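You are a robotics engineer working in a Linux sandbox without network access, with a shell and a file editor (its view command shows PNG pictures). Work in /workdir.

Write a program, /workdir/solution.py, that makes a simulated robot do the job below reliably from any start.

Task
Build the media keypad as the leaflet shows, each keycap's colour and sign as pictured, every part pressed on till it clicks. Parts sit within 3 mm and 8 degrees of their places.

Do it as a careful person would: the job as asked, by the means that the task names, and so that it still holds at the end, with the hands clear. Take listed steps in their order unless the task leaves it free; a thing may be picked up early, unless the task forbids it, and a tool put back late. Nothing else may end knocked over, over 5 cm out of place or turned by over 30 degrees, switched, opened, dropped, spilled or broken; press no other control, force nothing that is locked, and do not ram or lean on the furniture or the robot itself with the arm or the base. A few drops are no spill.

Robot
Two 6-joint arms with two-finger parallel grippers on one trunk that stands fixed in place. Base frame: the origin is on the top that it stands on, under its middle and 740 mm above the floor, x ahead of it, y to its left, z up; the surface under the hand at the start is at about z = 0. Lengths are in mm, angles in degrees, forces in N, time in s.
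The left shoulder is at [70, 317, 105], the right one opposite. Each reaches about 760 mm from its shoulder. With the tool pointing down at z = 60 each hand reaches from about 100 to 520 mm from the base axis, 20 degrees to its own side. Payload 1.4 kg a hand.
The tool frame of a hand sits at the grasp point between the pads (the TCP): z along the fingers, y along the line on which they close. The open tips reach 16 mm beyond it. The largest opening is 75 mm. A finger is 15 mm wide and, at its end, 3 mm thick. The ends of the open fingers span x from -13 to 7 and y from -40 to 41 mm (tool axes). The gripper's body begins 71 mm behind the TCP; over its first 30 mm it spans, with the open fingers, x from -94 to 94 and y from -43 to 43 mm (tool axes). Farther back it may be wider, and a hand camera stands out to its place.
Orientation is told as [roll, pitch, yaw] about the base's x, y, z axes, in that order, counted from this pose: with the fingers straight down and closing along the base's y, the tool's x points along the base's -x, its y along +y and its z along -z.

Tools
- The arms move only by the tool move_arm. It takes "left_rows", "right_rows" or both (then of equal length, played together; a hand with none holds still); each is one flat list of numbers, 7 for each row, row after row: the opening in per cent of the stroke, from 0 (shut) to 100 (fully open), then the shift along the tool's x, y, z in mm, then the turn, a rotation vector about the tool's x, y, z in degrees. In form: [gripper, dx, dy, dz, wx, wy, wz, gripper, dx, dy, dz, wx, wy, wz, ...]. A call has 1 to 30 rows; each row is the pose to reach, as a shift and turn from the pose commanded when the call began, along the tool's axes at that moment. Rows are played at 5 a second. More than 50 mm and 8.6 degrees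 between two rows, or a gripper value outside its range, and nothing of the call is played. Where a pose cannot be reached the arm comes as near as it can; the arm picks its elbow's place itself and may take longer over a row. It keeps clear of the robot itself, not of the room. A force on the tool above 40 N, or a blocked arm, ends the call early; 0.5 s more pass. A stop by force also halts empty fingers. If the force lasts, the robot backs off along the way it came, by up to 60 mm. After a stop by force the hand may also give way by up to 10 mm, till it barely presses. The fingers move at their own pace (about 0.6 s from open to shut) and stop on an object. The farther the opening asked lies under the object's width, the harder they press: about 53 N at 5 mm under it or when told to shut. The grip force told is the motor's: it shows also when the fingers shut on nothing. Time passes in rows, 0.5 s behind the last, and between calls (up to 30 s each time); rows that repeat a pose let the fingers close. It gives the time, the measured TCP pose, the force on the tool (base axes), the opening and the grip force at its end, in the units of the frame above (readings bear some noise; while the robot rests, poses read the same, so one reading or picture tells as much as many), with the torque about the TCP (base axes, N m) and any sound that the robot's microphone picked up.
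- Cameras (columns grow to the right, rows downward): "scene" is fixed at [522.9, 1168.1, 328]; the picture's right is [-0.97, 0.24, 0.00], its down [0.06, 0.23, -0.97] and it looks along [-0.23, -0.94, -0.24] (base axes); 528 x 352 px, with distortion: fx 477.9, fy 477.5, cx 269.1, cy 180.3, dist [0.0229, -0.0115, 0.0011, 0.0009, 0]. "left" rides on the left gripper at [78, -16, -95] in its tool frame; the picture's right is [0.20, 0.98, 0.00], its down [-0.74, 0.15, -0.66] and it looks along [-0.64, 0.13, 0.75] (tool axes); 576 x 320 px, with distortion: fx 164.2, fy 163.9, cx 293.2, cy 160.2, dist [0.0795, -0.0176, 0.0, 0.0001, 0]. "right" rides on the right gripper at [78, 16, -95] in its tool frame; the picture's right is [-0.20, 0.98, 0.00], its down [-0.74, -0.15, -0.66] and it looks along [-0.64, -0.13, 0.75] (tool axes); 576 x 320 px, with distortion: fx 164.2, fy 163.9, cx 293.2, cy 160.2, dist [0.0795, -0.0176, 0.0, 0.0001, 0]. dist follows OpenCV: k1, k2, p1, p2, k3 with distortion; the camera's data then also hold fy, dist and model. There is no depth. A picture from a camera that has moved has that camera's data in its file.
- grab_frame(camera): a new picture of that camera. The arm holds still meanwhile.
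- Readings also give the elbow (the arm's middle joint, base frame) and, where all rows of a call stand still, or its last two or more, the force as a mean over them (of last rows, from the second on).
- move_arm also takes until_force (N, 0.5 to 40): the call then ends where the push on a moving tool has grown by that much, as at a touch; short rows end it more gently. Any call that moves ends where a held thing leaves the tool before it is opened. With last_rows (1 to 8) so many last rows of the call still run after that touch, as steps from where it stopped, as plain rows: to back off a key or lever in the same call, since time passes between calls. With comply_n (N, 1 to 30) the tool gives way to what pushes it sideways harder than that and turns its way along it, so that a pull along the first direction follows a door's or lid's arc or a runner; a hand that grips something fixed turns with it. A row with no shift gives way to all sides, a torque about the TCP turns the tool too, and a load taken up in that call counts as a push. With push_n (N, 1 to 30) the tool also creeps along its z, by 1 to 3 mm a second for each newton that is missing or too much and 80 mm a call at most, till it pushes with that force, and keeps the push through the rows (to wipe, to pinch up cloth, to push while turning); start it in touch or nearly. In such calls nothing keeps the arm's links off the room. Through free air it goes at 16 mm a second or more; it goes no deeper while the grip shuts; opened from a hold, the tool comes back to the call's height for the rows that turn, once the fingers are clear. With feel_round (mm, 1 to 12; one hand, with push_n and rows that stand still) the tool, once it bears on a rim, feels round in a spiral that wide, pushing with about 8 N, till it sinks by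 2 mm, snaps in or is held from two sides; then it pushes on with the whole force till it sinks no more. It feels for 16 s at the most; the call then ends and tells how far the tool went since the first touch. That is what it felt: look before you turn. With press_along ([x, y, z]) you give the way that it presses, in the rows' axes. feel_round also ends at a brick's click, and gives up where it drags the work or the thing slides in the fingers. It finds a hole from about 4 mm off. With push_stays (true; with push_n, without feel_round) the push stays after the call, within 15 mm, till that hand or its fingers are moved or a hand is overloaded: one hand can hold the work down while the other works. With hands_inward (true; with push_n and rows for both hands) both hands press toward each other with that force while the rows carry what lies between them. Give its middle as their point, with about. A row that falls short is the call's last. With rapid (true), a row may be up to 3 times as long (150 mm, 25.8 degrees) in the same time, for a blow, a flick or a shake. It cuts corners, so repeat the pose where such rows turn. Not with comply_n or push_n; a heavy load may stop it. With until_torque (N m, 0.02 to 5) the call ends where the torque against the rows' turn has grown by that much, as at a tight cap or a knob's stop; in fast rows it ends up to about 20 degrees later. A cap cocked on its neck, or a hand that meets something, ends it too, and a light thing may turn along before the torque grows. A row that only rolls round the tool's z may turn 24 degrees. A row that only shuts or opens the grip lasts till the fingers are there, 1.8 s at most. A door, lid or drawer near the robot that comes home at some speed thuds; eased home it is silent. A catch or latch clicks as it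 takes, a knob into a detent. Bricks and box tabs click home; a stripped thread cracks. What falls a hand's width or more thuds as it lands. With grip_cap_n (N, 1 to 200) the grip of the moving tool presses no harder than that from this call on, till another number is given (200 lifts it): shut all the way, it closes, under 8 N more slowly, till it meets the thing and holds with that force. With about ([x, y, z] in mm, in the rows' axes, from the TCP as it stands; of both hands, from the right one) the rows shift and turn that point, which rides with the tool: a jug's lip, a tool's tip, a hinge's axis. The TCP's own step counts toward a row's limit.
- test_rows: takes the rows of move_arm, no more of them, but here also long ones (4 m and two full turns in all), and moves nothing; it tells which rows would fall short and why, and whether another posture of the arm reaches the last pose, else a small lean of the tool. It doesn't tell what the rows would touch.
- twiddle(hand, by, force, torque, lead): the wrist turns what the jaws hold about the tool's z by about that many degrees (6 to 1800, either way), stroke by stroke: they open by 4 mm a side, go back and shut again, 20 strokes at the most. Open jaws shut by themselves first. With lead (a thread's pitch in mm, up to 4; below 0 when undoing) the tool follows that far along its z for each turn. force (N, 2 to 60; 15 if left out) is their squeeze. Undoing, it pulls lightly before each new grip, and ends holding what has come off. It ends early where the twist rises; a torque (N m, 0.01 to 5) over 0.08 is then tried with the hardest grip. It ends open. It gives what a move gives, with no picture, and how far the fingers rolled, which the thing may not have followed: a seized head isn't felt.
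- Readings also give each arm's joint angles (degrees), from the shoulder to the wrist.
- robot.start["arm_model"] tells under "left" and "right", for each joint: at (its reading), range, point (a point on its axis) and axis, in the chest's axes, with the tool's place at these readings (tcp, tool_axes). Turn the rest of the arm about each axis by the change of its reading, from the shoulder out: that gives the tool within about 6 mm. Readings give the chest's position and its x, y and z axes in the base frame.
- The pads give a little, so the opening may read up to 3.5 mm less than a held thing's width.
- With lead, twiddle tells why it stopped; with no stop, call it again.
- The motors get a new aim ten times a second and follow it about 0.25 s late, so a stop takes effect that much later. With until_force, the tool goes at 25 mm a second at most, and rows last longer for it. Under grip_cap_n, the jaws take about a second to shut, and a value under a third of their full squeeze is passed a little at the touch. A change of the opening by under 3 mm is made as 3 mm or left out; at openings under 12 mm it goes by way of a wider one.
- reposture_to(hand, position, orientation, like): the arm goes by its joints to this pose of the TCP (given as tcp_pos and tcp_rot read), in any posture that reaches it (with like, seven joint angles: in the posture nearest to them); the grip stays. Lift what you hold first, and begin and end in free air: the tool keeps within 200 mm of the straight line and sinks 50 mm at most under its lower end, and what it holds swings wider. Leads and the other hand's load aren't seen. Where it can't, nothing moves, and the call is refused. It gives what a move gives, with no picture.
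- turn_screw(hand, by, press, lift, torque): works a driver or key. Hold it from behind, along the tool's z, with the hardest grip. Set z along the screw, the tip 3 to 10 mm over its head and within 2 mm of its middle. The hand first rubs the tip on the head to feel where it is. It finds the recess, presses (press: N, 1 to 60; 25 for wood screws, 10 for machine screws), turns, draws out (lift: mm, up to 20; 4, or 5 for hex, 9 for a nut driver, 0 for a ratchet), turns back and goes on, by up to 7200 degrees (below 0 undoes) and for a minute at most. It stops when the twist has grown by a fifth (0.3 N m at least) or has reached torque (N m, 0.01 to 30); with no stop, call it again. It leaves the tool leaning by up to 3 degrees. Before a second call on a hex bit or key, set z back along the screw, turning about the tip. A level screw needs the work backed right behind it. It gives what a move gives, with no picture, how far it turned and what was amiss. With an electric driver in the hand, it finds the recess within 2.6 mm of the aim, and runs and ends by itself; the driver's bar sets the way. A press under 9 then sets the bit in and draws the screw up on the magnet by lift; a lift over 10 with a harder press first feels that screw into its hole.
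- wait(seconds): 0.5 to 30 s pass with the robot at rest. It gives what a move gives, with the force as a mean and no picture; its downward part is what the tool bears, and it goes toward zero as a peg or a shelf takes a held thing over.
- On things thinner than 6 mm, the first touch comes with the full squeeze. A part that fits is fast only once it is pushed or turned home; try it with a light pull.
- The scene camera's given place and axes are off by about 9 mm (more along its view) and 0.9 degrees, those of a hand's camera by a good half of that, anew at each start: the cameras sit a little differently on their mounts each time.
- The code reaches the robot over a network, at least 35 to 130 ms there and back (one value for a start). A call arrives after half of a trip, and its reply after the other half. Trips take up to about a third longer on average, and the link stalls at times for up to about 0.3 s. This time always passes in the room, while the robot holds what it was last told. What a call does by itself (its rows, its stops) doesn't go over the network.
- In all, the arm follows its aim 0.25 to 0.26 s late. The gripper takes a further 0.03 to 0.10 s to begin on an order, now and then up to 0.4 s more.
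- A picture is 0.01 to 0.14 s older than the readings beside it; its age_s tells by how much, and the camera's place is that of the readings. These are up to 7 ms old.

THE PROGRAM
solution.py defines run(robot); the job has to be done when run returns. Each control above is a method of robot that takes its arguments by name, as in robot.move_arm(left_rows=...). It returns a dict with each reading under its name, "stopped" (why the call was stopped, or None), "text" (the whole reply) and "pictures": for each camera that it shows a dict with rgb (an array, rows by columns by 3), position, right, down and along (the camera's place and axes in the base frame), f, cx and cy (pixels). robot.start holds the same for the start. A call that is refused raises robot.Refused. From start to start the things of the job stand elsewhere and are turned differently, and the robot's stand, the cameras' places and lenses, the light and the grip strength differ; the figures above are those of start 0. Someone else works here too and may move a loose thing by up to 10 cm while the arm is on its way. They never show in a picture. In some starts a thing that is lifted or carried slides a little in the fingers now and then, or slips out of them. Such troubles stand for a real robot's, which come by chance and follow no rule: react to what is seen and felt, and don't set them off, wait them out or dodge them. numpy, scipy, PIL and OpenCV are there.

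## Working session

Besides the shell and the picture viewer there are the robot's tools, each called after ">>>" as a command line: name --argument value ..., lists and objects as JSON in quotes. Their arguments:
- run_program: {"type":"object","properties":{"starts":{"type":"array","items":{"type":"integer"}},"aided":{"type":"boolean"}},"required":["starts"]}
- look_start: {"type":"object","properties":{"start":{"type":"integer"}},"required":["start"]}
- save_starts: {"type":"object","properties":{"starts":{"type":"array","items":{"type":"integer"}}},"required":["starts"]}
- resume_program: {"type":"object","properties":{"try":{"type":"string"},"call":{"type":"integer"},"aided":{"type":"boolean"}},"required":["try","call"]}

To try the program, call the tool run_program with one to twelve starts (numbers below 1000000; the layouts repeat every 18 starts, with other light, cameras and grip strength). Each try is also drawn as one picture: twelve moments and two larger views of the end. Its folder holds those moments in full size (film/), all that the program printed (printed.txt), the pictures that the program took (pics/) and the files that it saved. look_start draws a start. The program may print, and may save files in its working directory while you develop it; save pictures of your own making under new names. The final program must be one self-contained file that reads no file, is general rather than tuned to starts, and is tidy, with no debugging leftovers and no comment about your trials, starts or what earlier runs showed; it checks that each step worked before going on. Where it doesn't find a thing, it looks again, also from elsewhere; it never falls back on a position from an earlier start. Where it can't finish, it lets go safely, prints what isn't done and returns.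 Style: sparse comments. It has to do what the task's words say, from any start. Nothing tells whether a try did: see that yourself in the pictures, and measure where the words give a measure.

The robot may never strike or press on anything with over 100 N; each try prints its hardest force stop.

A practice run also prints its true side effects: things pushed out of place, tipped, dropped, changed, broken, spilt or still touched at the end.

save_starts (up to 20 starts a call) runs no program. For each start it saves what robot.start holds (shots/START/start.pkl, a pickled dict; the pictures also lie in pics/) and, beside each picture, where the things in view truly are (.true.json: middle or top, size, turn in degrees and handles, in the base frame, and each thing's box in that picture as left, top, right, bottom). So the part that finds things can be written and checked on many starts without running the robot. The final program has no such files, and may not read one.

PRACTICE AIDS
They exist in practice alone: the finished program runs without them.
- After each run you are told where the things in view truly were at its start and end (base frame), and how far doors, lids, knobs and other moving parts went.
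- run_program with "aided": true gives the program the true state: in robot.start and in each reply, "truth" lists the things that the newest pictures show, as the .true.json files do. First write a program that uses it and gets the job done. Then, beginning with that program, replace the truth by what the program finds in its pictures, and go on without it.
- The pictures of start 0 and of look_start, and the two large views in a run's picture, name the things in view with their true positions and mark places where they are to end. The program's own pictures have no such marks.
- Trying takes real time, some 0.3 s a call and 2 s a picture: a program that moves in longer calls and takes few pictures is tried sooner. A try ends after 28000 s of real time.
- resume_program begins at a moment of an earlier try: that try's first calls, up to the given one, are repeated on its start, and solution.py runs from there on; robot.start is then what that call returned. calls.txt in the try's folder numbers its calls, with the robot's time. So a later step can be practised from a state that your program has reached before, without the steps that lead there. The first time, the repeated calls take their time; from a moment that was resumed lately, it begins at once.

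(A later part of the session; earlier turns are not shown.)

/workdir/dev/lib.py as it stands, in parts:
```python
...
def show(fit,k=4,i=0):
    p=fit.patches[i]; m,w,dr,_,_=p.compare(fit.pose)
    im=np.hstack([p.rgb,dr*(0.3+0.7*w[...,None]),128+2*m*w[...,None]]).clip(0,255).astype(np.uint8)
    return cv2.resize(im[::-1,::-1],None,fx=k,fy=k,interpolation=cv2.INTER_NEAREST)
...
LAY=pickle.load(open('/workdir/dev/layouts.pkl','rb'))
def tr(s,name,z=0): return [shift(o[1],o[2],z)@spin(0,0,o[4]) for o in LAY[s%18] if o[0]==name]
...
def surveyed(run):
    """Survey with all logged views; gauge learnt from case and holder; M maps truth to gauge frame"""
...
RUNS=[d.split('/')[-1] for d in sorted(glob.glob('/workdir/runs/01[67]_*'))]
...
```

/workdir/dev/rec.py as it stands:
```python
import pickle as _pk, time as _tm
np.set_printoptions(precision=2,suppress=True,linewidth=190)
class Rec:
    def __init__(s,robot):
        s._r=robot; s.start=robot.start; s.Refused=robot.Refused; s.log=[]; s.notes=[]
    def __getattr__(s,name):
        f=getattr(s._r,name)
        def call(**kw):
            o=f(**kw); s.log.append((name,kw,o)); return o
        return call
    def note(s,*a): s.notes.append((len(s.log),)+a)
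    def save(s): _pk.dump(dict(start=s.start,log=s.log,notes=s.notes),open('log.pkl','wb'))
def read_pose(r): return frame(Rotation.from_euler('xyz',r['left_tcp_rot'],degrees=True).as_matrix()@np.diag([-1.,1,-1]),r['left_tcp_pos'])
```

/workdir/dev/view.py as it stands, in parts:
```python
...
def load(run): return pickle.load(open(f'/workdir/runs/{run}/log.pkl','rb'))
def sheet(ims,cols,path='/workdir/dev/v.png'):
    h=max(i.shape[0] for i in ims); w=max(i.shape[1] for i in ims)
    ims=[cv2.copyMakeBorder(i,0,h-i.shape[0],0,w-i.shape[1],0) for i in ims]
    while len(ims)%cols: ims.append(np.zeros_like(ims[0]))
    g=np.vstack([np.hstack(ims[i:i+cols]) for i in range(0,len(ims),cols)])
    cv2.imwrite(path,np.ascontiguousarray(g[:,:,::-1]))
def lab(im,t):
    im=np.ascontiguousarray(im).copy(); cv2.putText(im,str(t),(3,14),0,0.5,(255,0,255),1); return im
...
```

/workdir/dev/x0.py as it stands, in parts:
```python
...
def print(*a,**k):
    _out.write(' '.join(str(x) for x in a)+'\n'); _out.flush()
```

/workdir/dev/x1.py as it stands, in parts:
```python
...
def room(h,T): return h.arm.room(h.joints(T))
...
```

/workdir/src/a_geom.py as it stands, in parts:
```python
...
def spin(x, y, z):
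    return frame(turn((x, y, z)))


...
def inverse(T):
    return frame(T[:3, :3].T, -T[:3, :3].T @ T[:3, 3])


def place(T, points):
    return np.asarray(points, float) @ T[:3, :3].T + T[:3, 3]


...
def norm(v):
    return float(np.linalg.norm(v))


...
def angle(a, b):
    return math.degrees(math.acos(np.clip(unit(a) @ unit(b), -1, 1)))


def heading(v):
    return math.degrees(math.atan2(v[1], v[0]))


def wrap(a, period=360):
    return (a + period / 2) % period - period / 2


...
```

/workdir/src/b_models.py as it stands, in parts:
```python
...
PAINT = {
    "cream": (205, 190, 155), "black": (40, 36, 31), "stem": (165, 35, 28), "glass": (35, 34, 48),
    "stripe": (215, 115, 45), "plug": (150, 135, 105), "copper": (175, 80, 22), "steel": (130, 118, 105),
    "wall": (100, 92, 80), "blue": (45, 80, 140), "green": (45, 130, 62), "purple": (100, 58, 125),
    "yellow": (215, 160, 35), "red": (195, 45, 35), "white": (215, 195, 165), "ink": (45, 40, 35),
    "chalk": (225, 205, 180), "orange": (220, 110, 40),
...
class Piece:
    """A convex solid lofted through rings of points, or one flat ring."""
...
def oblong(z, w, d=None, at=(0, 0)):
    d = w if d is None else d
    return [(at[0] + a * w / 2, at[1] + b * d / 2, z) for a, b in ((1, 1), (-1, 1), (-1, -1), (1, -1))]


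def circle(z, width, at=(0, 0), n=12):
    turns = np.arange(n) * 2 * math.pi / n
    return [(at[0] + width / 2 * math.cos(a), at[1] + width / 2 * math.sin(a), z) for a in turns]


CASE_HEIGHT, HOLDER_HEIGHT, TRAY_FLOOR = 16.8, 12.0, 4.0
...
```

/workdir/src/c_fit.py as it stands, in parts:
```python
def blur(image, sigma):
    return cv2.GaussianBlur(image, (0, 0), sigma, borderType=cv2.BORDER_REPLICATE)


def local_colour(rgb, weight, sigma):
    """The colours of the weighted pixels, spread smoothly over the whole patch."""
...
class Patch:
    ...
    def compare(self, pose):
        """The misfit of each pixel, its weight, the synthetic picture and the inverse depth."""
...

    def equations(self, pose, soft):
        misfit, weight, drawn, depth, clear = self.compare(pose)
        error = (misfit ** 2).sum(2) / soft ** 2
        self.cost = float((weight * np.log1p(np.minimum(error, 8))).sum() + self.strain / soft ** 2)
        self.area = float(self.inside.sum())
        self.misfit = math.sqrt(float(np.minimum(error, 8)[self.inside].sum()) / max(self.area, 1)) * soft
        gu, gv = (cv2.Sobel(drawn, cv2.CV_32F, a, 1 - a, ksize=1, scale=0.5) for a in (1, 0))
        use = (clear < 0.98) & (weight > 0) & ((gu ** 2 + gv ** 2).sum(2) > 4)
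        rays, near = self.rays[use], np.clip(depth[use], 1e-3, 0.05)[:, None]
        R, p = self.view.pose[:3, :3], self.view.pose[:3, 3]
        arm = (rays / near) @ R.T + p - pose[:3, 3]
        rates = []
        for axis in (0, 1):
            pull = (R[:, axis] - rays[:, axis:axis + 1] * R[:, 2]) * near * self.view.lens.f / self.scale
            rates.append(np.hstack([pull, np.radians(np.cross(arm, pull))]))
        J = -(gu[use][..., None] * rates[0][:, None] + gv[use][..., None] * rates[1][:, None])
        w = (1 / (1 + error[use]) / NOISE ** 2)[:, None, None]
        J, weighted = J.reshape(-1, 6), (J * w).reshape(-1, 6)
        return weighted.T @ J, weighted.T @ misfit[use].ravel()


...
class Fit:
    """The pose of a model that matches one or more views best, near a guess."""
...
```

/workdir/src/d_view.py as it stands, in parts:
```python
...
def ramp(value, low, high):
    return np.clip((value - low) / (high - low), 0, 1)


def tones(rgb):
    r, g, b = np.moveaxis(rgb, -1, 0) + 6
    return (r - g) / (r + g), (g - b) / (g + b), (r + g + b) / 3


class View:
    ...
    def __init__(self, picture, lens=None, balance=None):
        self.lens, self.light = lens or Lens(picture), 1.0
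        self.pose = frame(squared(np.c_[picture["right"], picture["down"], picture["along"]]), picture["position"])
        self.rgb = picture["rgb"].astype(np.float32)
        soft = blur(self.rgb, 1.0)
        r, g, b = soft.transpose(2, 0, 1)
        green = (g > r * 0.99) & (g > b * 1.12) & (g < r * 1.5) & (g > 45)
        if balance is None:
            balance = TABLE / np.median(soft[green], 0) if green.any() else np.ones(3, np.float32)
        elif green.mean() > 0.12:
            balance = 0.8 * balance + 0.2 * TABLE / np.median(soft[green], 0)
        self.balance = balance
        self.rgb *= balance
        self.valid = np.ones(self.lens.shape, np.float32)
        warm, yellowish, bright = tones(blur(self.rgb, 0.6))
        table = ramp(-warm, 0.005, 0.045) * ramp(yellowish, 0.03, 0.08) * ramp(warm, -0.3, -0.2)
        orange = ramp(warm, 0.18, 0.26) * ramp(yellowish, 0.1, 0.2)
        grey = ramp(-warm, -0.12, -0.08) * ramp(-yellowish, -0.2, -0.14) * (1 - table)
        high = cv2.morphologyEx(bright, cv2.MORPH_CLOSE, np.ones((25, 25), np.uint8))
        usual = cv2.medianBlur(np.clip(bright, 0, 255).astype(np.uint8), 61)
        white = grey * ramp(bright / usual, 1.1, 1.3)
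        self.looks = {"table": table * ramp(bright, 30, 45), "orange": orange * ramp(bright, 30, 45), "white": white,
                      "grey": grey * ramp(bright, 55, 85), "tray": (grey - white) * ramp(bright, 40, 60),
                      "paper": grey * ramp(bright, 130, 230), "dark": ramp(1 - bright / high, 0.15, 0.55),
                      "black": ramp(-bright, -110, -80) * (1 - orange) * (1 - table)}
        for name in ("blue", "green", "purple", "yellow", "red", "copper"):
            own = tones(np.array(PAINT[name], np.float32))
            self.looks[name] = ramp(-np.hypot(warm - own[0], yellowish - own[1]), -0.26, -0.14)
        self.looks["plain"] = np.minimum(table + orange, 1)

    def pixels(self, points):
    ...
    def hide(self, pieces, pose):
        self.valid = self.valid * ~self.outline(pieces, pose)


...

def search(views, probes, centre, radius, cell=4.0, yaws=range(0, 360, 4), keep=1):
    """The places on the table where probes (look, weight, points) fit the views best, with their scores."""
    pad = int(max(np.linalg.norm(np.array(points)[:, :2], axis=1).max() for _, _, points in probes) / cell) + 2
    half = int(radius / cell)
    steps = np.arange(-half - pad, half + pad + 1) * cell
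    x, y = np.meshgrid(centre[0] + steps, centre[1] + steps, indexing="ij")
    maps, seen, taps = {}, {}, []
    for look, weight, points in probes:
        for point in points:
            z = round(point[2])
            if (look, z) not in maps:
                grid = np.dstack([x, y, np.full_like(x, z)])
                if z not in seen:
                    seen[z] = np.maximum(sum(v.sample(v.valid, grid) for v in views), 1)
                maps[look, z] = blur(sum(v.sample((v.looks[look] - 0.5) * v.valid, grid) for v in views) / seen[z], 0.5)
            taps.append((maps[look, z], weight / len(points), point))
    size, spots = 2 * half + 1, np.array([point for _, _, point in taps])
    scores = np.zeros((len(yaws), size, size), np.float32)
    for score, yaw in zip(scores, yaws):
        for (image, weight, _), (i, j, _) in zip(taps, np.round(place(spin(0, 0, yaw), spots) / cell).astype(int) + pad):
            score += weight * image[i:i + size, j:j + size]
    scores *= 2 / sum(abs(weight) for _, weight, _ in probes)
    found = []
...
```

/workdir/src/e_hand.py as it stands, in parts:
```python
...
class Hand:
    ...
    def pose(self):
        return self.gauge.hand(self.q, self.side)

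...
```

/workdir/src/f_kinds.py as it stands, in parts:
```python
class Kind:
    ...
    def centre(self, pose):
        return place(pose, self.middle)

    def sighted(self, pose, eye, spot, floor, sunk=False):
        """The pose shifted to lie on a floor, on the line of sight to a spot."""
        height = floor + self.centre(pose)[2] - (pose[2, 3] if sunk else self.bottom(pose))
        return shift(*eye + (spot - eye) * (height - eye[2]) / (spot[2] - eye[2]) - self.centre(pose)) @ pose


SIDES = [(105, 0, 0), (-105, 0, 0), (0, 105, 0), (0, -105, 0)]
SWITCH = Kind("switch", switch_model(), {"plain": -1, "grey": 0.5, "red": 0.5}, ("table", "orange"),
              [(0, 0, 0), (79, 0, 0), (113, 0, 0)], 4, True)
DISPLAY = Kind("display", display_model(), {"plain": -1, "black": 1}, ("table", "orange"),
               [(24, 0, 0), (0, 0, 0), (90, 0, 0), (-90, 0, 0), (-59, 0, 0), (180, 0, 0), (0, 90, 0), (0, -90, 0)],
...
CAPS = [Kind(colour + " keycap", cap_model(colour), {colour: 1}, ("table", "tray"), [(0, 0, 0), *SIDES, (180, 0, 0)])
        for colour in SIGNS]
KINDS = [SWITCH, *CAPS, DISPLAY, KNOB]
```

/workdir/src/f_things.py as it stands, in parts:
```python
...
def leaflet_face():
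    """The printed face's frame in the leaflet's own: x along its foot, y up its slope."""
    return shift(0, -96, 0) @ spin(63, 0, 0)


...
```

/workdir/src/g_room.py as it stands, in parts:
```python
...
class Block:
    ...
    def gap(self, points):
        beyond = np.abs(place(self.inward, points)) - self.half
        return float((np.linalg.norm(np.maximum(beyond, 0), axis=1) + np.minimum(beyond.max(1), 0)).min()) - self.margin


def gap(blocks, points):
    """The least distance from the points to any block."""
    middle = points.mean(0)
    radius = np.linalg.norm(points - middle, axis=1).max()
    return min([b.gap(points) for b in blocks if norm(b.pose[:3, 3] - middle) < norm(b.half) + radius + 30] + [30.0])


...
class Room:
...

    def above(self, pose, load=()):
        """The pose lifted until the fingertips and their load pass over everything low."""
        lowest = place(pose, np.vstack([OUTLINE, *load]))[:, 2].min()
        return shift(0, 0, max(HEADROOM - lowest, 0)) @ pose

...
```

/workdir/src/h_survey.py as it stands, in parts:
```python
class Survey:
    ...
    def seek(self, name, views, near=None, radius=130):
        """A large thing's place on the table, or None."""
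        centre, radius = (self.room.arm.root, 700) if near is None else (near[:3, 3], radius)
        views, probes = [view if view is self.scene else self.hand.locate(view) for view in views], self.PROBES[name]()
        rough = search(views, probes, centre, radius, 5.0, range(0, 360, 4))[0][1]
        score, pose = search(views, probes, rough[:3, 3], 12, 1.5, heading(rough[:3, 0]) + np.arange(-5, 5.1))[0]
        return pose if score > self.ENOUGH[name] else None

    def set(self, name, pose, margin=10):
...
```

View /workdir/dev/v.png

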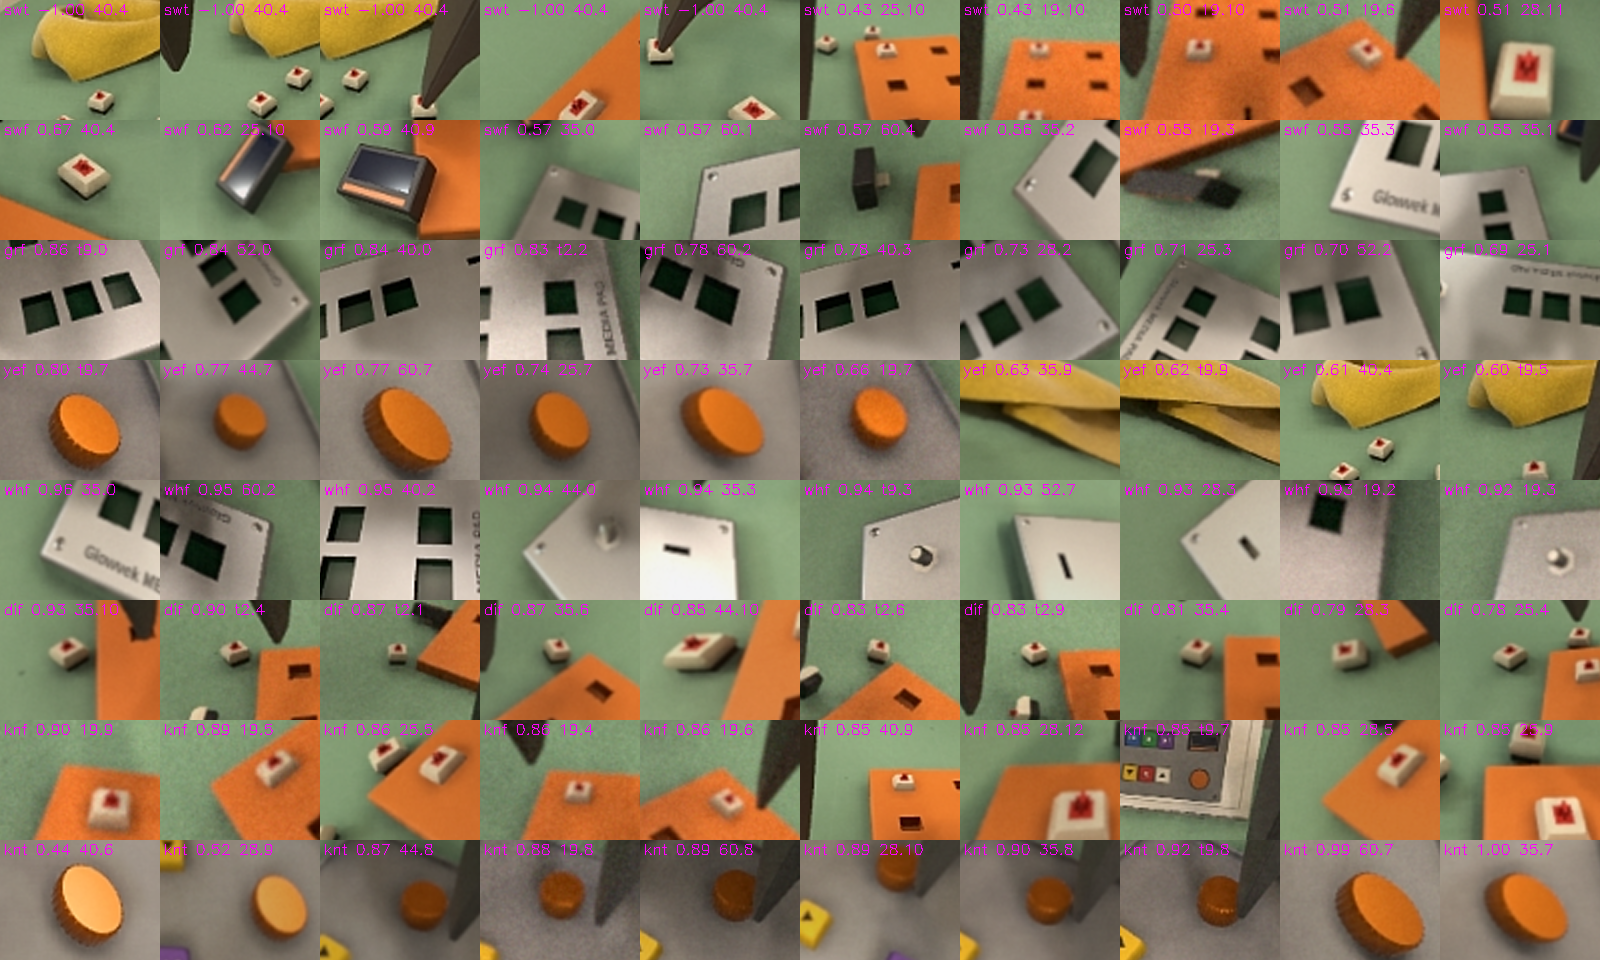

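```bash
cd /workdir; python - <<'E'
p='src/d_view.py'; s=open(p).read()
s=s.replace('''        for name in ("blue", "green", "purple", "yellow", "red", "copper"):
            own = tones(np.array(PAINT[name], np.float32))
            self.looks[name] = ramp(-np.hypot(warm - own[0], yellowish - own[1]), -0.26, -0.14)
        self.looks["plain"] = np.minimum(table + orange, 1)
''','''        for name in ("blue", "green", "purple", "yellow", "red"):
            own = tones(np.array(PAINT[name], np.float32))
            self.looks[name] = ramp(-np.hypot(warm - own[0], yellowish - own[1]), -0.26, -0.14) * ramp(bright, 30, 45)
        self.looks["copper"] = ramp(warm, 0.1, 0.15) * ramp(yellowish, 0.18, 0.26)
        self.looks["other"] = np.maximum(1 - table - orange, 0)
''')
s=s.replace('def search(views, probes, centre, radius, cell=4.0, yaws=range(0, 360, 4), keep=1):','def search(views, probes, centre, radius, cell, yaws, keep=1, unseen=0.5):')
s=s.replace("(v.looks[look] - 0.5) * v.valid, grid) for v in views) / seen[z], 0.5)","(v.looks[look] - unseen) * v.valid, grid) for v in views) / seen[z], 0.5)")
open(p,'w').write(s)
p='src/f_kinds.py'; s=open(p).read()
s=s.replace('{"plain": -1, "grey": 0.5, "red": 0.5}','{"other": 1, "grey": 1, "red": 1}').replace('{"plain": -1, "black": 1}','{"other": 0.5, "black": 1}')
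s+='''

class Part:
    """A part as one view shows it: the best of all the ways it could lie at a spot."""

    def __init__(self, kind, view, spot, floors):
        self.kind, self.view, self.eye = kind, view, view.pose[:3, 3]
        self.around = spot + np.array(circle(-7, 2 * kind.radius + 4) + circle(9, 2 * kind.radius + 4))
        scale = 2 if view.lens.f * kind.radius / norm(spot - self.eye) > 11 else 1
        trials = [self.fit(spin(0, 0, yaw) @ rest, spot, floor, 1, ((scale, 3),))
                  for floor in floors for rest in kind.rests if not floor[1] or rest[2, 2] > 0.999
                  for yaw in range(0, 360 // kind.fold if abs(rest[2, 2]) > 0.999 else 360, 30)]
        for tilt, plan, keep in ((1, ((scale, 3), (1, 6)), 6), (15, ((1, 5),), 3), (15, ((1, 5),), 3)):
            trials = [self.fit(fit.pose, kind.centre(fit.pose), fit.floor, tilt, plan) for fit in self.best(trials, keep)]
            if tilt == 1:
                resting = self.best(trials, 1)[0]
        leaning = self.best(trials, 1)[0]
        self.leans = leaning.cost < resting.cost - 0.12 * resting.area - 8
        self.found = leaning if self.leans else resting
        self.pose, self.floor = self.found.pose, self.found.floor[0]
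        self.centre = kind.centre(self.pose)
        self.merit = sum(patch.merit(self.pose) for patch in self.found.patches)
        self.resting, self.leaning = resting, leaning

    def fit(self, pose, spot, floor, tilt, plan):
        guess = self.kind.sighted(pose, self.eye, spot, *floor)
        fit = Fit(self.kind.model, [self.view], guess, (8, 8, 0.2 + tilt / 20, tilt, tilt, 30), plan,
                  around=self.around, ground=self.kind.ground)
        fit.floor = floor
        return fit

    @staticmethod
    def best(fits, count):
        return sorted(fits, key=lambda fit: fit.cost)[:count]
'''
open(p,'w').write(s)
p='src/c_fit.py'; s=open(p).read()
s=s.replace('''    def equations(self, pose, soft):''','''    def merit(self, pose):
        """The share of what stands out from the ground here that the model explains."""
        misfit, weight, _, _, clear = self.compare(pose)
        bare = self.rgb - local_colour(self.rgb, weight * self.ground * (clear > 0.93), 2.0)
        near = weight * (blur(clear, 2.0) < 0.95)
        left, before = ((near * np.log1p(np.minimum((e ** 2).sum(2) / 900, 8))).sum() for e in (misfit, bare))
        return float(1 - (left + self.strain / 900 + 5) / (before + 5))

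    def equations(self, pose, soft):''')
open(p,'w').write(s)
p='src/g_room.py'; s=open(p).read()
s=s.replace('''    def above(self, pose''','''    def floor(self, point):
        tops = [self.low[name][0] for name in ("case", "holder", "tray") if name in self.low]
        return max([0.0] + [2 * top.half[2] for top in tops if top.gap([np.r_[point[:2], 2]]) < 0])

    def floors(self, kind, eye, spot):
        """What a part seen at a spot could lie on, and whether it would be sunk into it."""
        floors = []
        for height in (0, TRAY_FLOOR, HOLDER_HEIGHT, CASE_HEIGHT):
            point = eye + (spot - eye) * (height + 6 - eye[2]) / (spot[2] - eye[2])
            if any(abs(self.floor(point + aside) - height) < 0.1 for aside in circle(0, 10, n=6)):
                floors += [(height, sunk) for sunk in (False, True) if not sunk or kind.plugs_in and height > 10]
        return floors or [(0, False)]

    def above(self, pose''')
open(p,'w').write(s)
E
cat > dev/t24.py <<'E'
from lib import *
TN={k.name:k.name for k in CAPS}; TN.update(switch='key switch',display='display module',knob='copper knob')
out=[]
for run in [r for r in RUNS if r[-2:] not in ('40','28')][int(sys.argv[1])::2]:
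    S=surveyed(run); s=S.s
    lf=S.seek('leaflet',S.views); S.set('tray',S.M@tr(s,'keycap tray')[0])
    for k,v in enumerate(S.views):
        if k<4: continue
        if lf is not None: v.hide([Piece([oblong(-3,520,340,(0,160)),oblong(0,520,340,(0,160))],'mask')],lf@leaflet_face())
        c=place(v.hand,(-20,0,0)); eye=v.pose[:3,3]
        for kind in KINDS:
            T=[o for o in LAY[s%18] if o[0]==TN[kind.name]]
            for sc,P in search([v],kind.probes,c,130,2.5,[0],8,0):
                spot=P[:3,3]+9*Z
                if sc<0.3 or norm(spot-eye)>230: continue
                t0=time.time(); p=Part(kind,v,spot,S.room.floors(kind,eye,spot)); dt=time.time()-t0
                d=[norm((place(S.M,o[1:4])-p.centre)[:2]) for o in T]; o=T[int(np.argmin(d))] if d and min(d)<22 else None
                out.append(dict(run=run,k=k,kind=kind.name,sc=sc,dt=dt,merit=p.merit,o=o,pose=inverse(S.M)@p.pose,leans=p.leans,gain=(p.resting.cost-p.leaning.cost,p.resting.area,angle(p.resting.pose[:3,2],p.leaning.pose[:3,2])),dist=norm(spot-eye),floor=p.found.floor,im=show(p.found,2),misfit=p.found.misfit,onc=S.room.floor(p.centre)))
pickle.dump(out,open(f'res{sys.argv[1]}.pkl','wb'))
E
cat > dev/t25.py <<'E'
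from lib import *
out=pickle.load(open('res0.pkl','rb'))+pickle.load(open('res1.pkl','rb'))
for kind in KINDS:
    a=sorted([x for x in out if x['kind']==kind.name and x['o']],key=lambda x:x['merit']); b=sorted([x for x in out if x['kind']==kind.name and not x['o']],key=lambda x:-x['merit'])
    print(kind.name,len(a),len(b),'dt %.1f'%np.mean([x['dt'] for x in a]),'merit true',np.array([x['merit'] for x in a[:6]]),'med %.2f'%a[len(a)//2]['merit'],'false',np.array([x['merit'] for x in b[:6]]),'sc',np.array(sorted(x['sc'] for x in a)[:3]))
    for x in a:
        o=x['o']; P=x['pose']; tilt=angle(P[:3,2],Z); dy=wrap(heading(P[:3,0])-o[4],360/kind.fold)
        if abs(tilt-o[5])>5 or (abs(dy)>7 and o[5]<50 and kind.fold<5): print('   ',x['run'][-7:],x['k'],'d%d'%x['dist'],o[3:],'tilt %d dyaw %d'%(tilt,dy),'merit %.2f'%x['merit'],x['floor'],np.array(x['gain']))
E
cd dev; time (python t24.py 0 & python t24.py 1; wait); python t25.py
```

```text
switch 97 114 dt 0.5 merit true [0.18 0.23 0.26 0.27 0.3  0.32] med 0.78 false [0.85 0.84 0.8  0.79 0.79 0.78] sc [0.3  0.34 0.35]
    _start2 8 d144 (10.0, 90.0, 17) tilt 119 dyaw -33 merit 0.18 (0, False) [ 89.09 883.    38.34]
    start35 6 d165 (8.0, 169.0, 0) tilt 110 dyaw 5 merit 0.23 (0, False) [ 32.39 485.     3.9 ]
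    start19 6 d176 (8.0, 105.0, 0) tilt 111 dyaw 3 merit 0.27 (0, False) [ -2.36 611.     0.5 ]
    start44 5 d164 (8.0, -70.0, 0) tilt 113 dyaw 0 merit 0.30 (0, False) [ -5.89 490.     1.39]
    start52 5 d144 (8.0, 146.0, 0) tilt 111 dyaw 2 merit 0.32 (0, False) [   8.76 1330.      2.2 ]
    _start9 10 d221 (8.0, -116.0, 79) tilt 85 dyaw -4 merit 0.36 (0, False) [114.38 234.    32.71]
    start35 4 d135 (8.0, 169.0, 0) tilt 129 dyaw -1 merit 0.42 (0, False) [ 169.94 1050.     11.62]
    start52 11 d188 (8.0, 146.0, 0) tilt 70 dyaw -9 merit 0.49 (0, False) [ 53.67 487.    12.65]
    start60 10 d219 (8.0, -89.0, 0) tilt 0 dyaw -11 merit 0.54 (0, False) [ 70.83 736.     4.5 ]
    start35 5 d178 (9.0, 132.0, 11) tilt 0 dyaw -3 merit 0.58 (0, False) [ 22.26 475.     2.55]
    start35 10 d213 (8.0, 169.0, 0) tilt 3 dyaw 7 merit 0.61 (0, False) [ 34.05 326.     2.79]
    start44 5 d179 (8.0, -20.0, 0) tilt 14 dyaw 4 merit 0.62 (0, False) [ 47.72 261.    13.52]
    start35 10 d201 (9.0, 132.0, 11) tilt 0 dyaw -11 merit 0.63 (0, False) [ -5.73 258.    11.11]
    _start2 6 d212 (8.0, -47.0, 79) tilt 70 dyaw 20 merit 0.66 (0, False) [ 37.17 200.   144.45]
    _start9 5 d181 (8.0, -109.0, 0) tilt 65 dyaw -2 merit 0.67 (0, False) [ 19.32 780.     3.48]
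    start25 6 d171 (8.0, -82.0, 0) tilt 38 dyaw 0 merit 0.71 (0, False) [158.76 347.   119.72]
blue keycap 13 0 dt 0.6 merit true [0.23 0.24 0.33 0.67 0.81 0.83] med 0.85 false [] sc [0.66 0.71 0.72]
    _start9 8 d138 (9.0, -129.0, 0) tilt 101 dyaw 88 merit 0.23 (4.0, False) [111.02 920.     1.76]
    start19 8 d141 (9.0, -119.0, 0) tilt 102 dyaw -87 merit 0.24 (4.0, False) [ 98.66 913.     2.92]
    start44 8 d140 (9.0, -138.0, 0) tilt 100 dyaw -91 merit 0.33 (4.0, False) [ 64.63 919.     2.5 ]
    start60 8 d141 (9.0, -145.0, 0) tilt 1 dyaw 90 merit 0.67 (4.0, False) [ -0.56 975.     6.37]
    start25 8 d153 (9.0, -147.0, 0) tilt 9 dyaw 179 merit 0.81 (4.0, False) [  0.07 983.     4.52]
green keycap 12 0 dt 0.6 merit true [0.64 0.78 0.79 0.79 0.82 0.83] med 0.83 false [] sc [0.48 0.58 0.6 ]
    start25 8 d163 (9.0, -147.0, 0) tilt 107 dyaw 10 merit 0.64 (4.0, False) [-49.14 582.     6.05]
    _start9 8 d153 (9.0, -129.0, 0) tilt 1 dyaw -90 merit 0.78 (4.0, False) [ 285.17 1005.      2.98]
    start44 8 d154 (9.0, -138.0, 0) tilt 137 dyaw 93 merit 0.79 (4.0, False) [ 72.31 483.    26.18]
    start52 9 d199 (9.0, -131.0, 0) tilt 4 dyaw 92 merit 0.79 (4.0, False) [  9.93 743.    12.23]
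purple keycap 13 0 dt 0.6 merit true [0.79 0.83 0.83 0.83 0.85 0.85] med 0.87 false [] sc [0.81 0.83 0.85]
yellow keycap 14 33 dt 0.5 merit true [0.79 0.83 0.83 0.84 0.84 0.85] med 0.86 false [0.87 0.81 0.77 0.77 0.75 0.74] sc [0.89 0.96 0.99]
red keycap 6 9 dt 0.7 merit true [0.84 0.85 0.86 0.87 0.87 0.87] med 0.87 false [0.41 0.4  0.33 0.3  0.29 0.22] sc [0.62 0.68 0.74]
white keycap 14 127 dt 0.6 merit true [0.74 0.75 0.79 0.79 0.8  0.8 ] med 0.82 false [0.92 0.85 0.78 0.77 0.77 0.76] sc [0.77 0.79 0.79]
    _start9 7 d182 (9.0, -129.0, 0) tilt 1 dyaw 93 merit 0.74 (4.0, False) [ -0.42 466.     3.02]
    start52 9 d188 (9.0, -131.0, 0) tilt 7 dyaw 0 merit 0.89 (4.0, False) [-20.98 585.     7.44]
display 27 237 dt 1.4 merit true [0.36 0.39 0.46 0.57 0.58 0.59] med 0.80 false [0.91 0.89 0.89 0.89 0.88 0.88] sc [0.33 0.38 0.41]
    _start9 6 d123 (14.0, -121.0, 0) tilt 91 dyaw -98 merit 0.36 (12.0, False) [ 130.43 1636.      1.09]
    start25 10 d174 (10.0, 178.0, 24) tilt 21 dyaw 8 merit 0.39 (0, False) [  49.79 1042.      5.54]
    start52 6 d145 (14.0, -135.0, 0) tilt 87 dyaw 56 merit 0.46 (12.0, False) [ 19.43 606.     3.58]
    _start9 10 d168 (14.0, -121.0, 0) tilt 62 dyaw 32 merit 0.57 (12.0, False) [ 250.69 1571.     15.12]
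    _start2 6 d181 (6.0, 136.0, 25) tilt 67 dyaw -163 merit 0.58 (0, False) [ 318.98 1283.     27.56]
    _start9 4 d142 (14.0, -121.0, 0) tilt 23 dyaw -3 merit 0.59 (12.0, False) [  46.89 1560.      1.82]
    _start9 5 d150 (14.0, -121.0, 0) tilt 178 dyaw 0 merit 0.61 (12.0, False) [  48.57 3099.      1.58]
    _start2 9 d163 (6.0, 136.0, 25) tilt 138 dyaw 77 merit 0.65 (0, False) [359.81 982.   106.84]
    start60 9 d192 (10.0, 55.0, 90) tilt 173 dyaw -152 merit 0.69 (0, False) [  90.83 1308.      6.42]
    start44 10 d147 (6.0, 72.0, 25) tilt 18 dyaw 9 merit 0.71 (0, False) [ 173.42 1635.      8.92]
    start44 5 d177 (6.0, 72.0, 25) tilt 84 dyaw 173 merit 0.76 (0, False) [  41.76 1195.     61.95]
    start25 6 d166 (10.0, 178.0, 24) tilt 92 dyaw 16 merit 0.78 (0, False) [1197.86 3288.      5.54]
    _start9 5 d145 (14.0, -121.0, 0) tilt 17 dyaw -9 merit 0.80 (12.0, True) [ 896.79 2712.      1.69]
    start35 5 d154 (9.0, -125.0, 23) tilt 55 dyaw 86 merit 0.81 (0, False) [ 607.02 1101.     27.62]
    start52 4 d159 (14.0, -135.0, 0) tilt 15 dyaw -1 merit 0.90 (12.0, False) [ 236.63 1103.     20.16]
knob 13 273 dt 0.3 merit true [0.82 0.83 0.84 0.87 0.87 0.89] med 0.89 false [0.97 0.95 0.95 0.93 0.92 0.92] sc [0.96 0.96 1.  ]
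    start44 7 d199 (12.0, -138.0, 0) tilt 179 dyaw -2 merit 0.90 (4.0, False) [ 17.16 687.   176.85]
    start25 8 d193 (12.0, -147.0, 0) tilt 178 dyaw -7 merit 0.91 (4.0, False) [-15.61 292.    93.43]
    start44 8 d178 (12.0, -138.0, 0) tilt 177 dyaw 5 merit 0.92 (4.0, False) [ 11.46 566.     6.64]
real	7m38.861s
user	14m14.242s
sys	0m2.676s
```

```bash
cd /workdir; cat > dev/t26.py <<'E'
from lib import *
out=pickle.load(open('res0.pkl','rb'))+pickle.load(open('res1.pkl','rb'))
def fit(im): 
    k=min(390/im.shape[1],125/im.shape[0]); return cv2.resize(im,None,fx=k,fy=k,interpolation=cv2.INTER_AREA)
ims=[]
for kind,n,m in ((SWITCH,12,4),(CAPS[0],4,0),(CAPS[1],0,0),(CAPS[5],0,4),(DISPLAY,12,8),(KNOB,0,4)):
    a=sorted([x for x in out if x['kind']==kind.name and x['o']],key=lambda x:x['merit']); b=sorted([x for x in out if x['kind']==kind.name and not x['o']],key=lambda x:-x['merit'])
    ims+=[V.lab(fit(x['im']),'%s %s %.2f %s.%d'%(kind.name[:3],bool(x['o']),x['merit'],x['run'][-2:],x['k'])) for x in a[:n]+b[:m]]
V.sheet(ims,4)
E
cd dev; python t26.py
```

```text
(no output)
```

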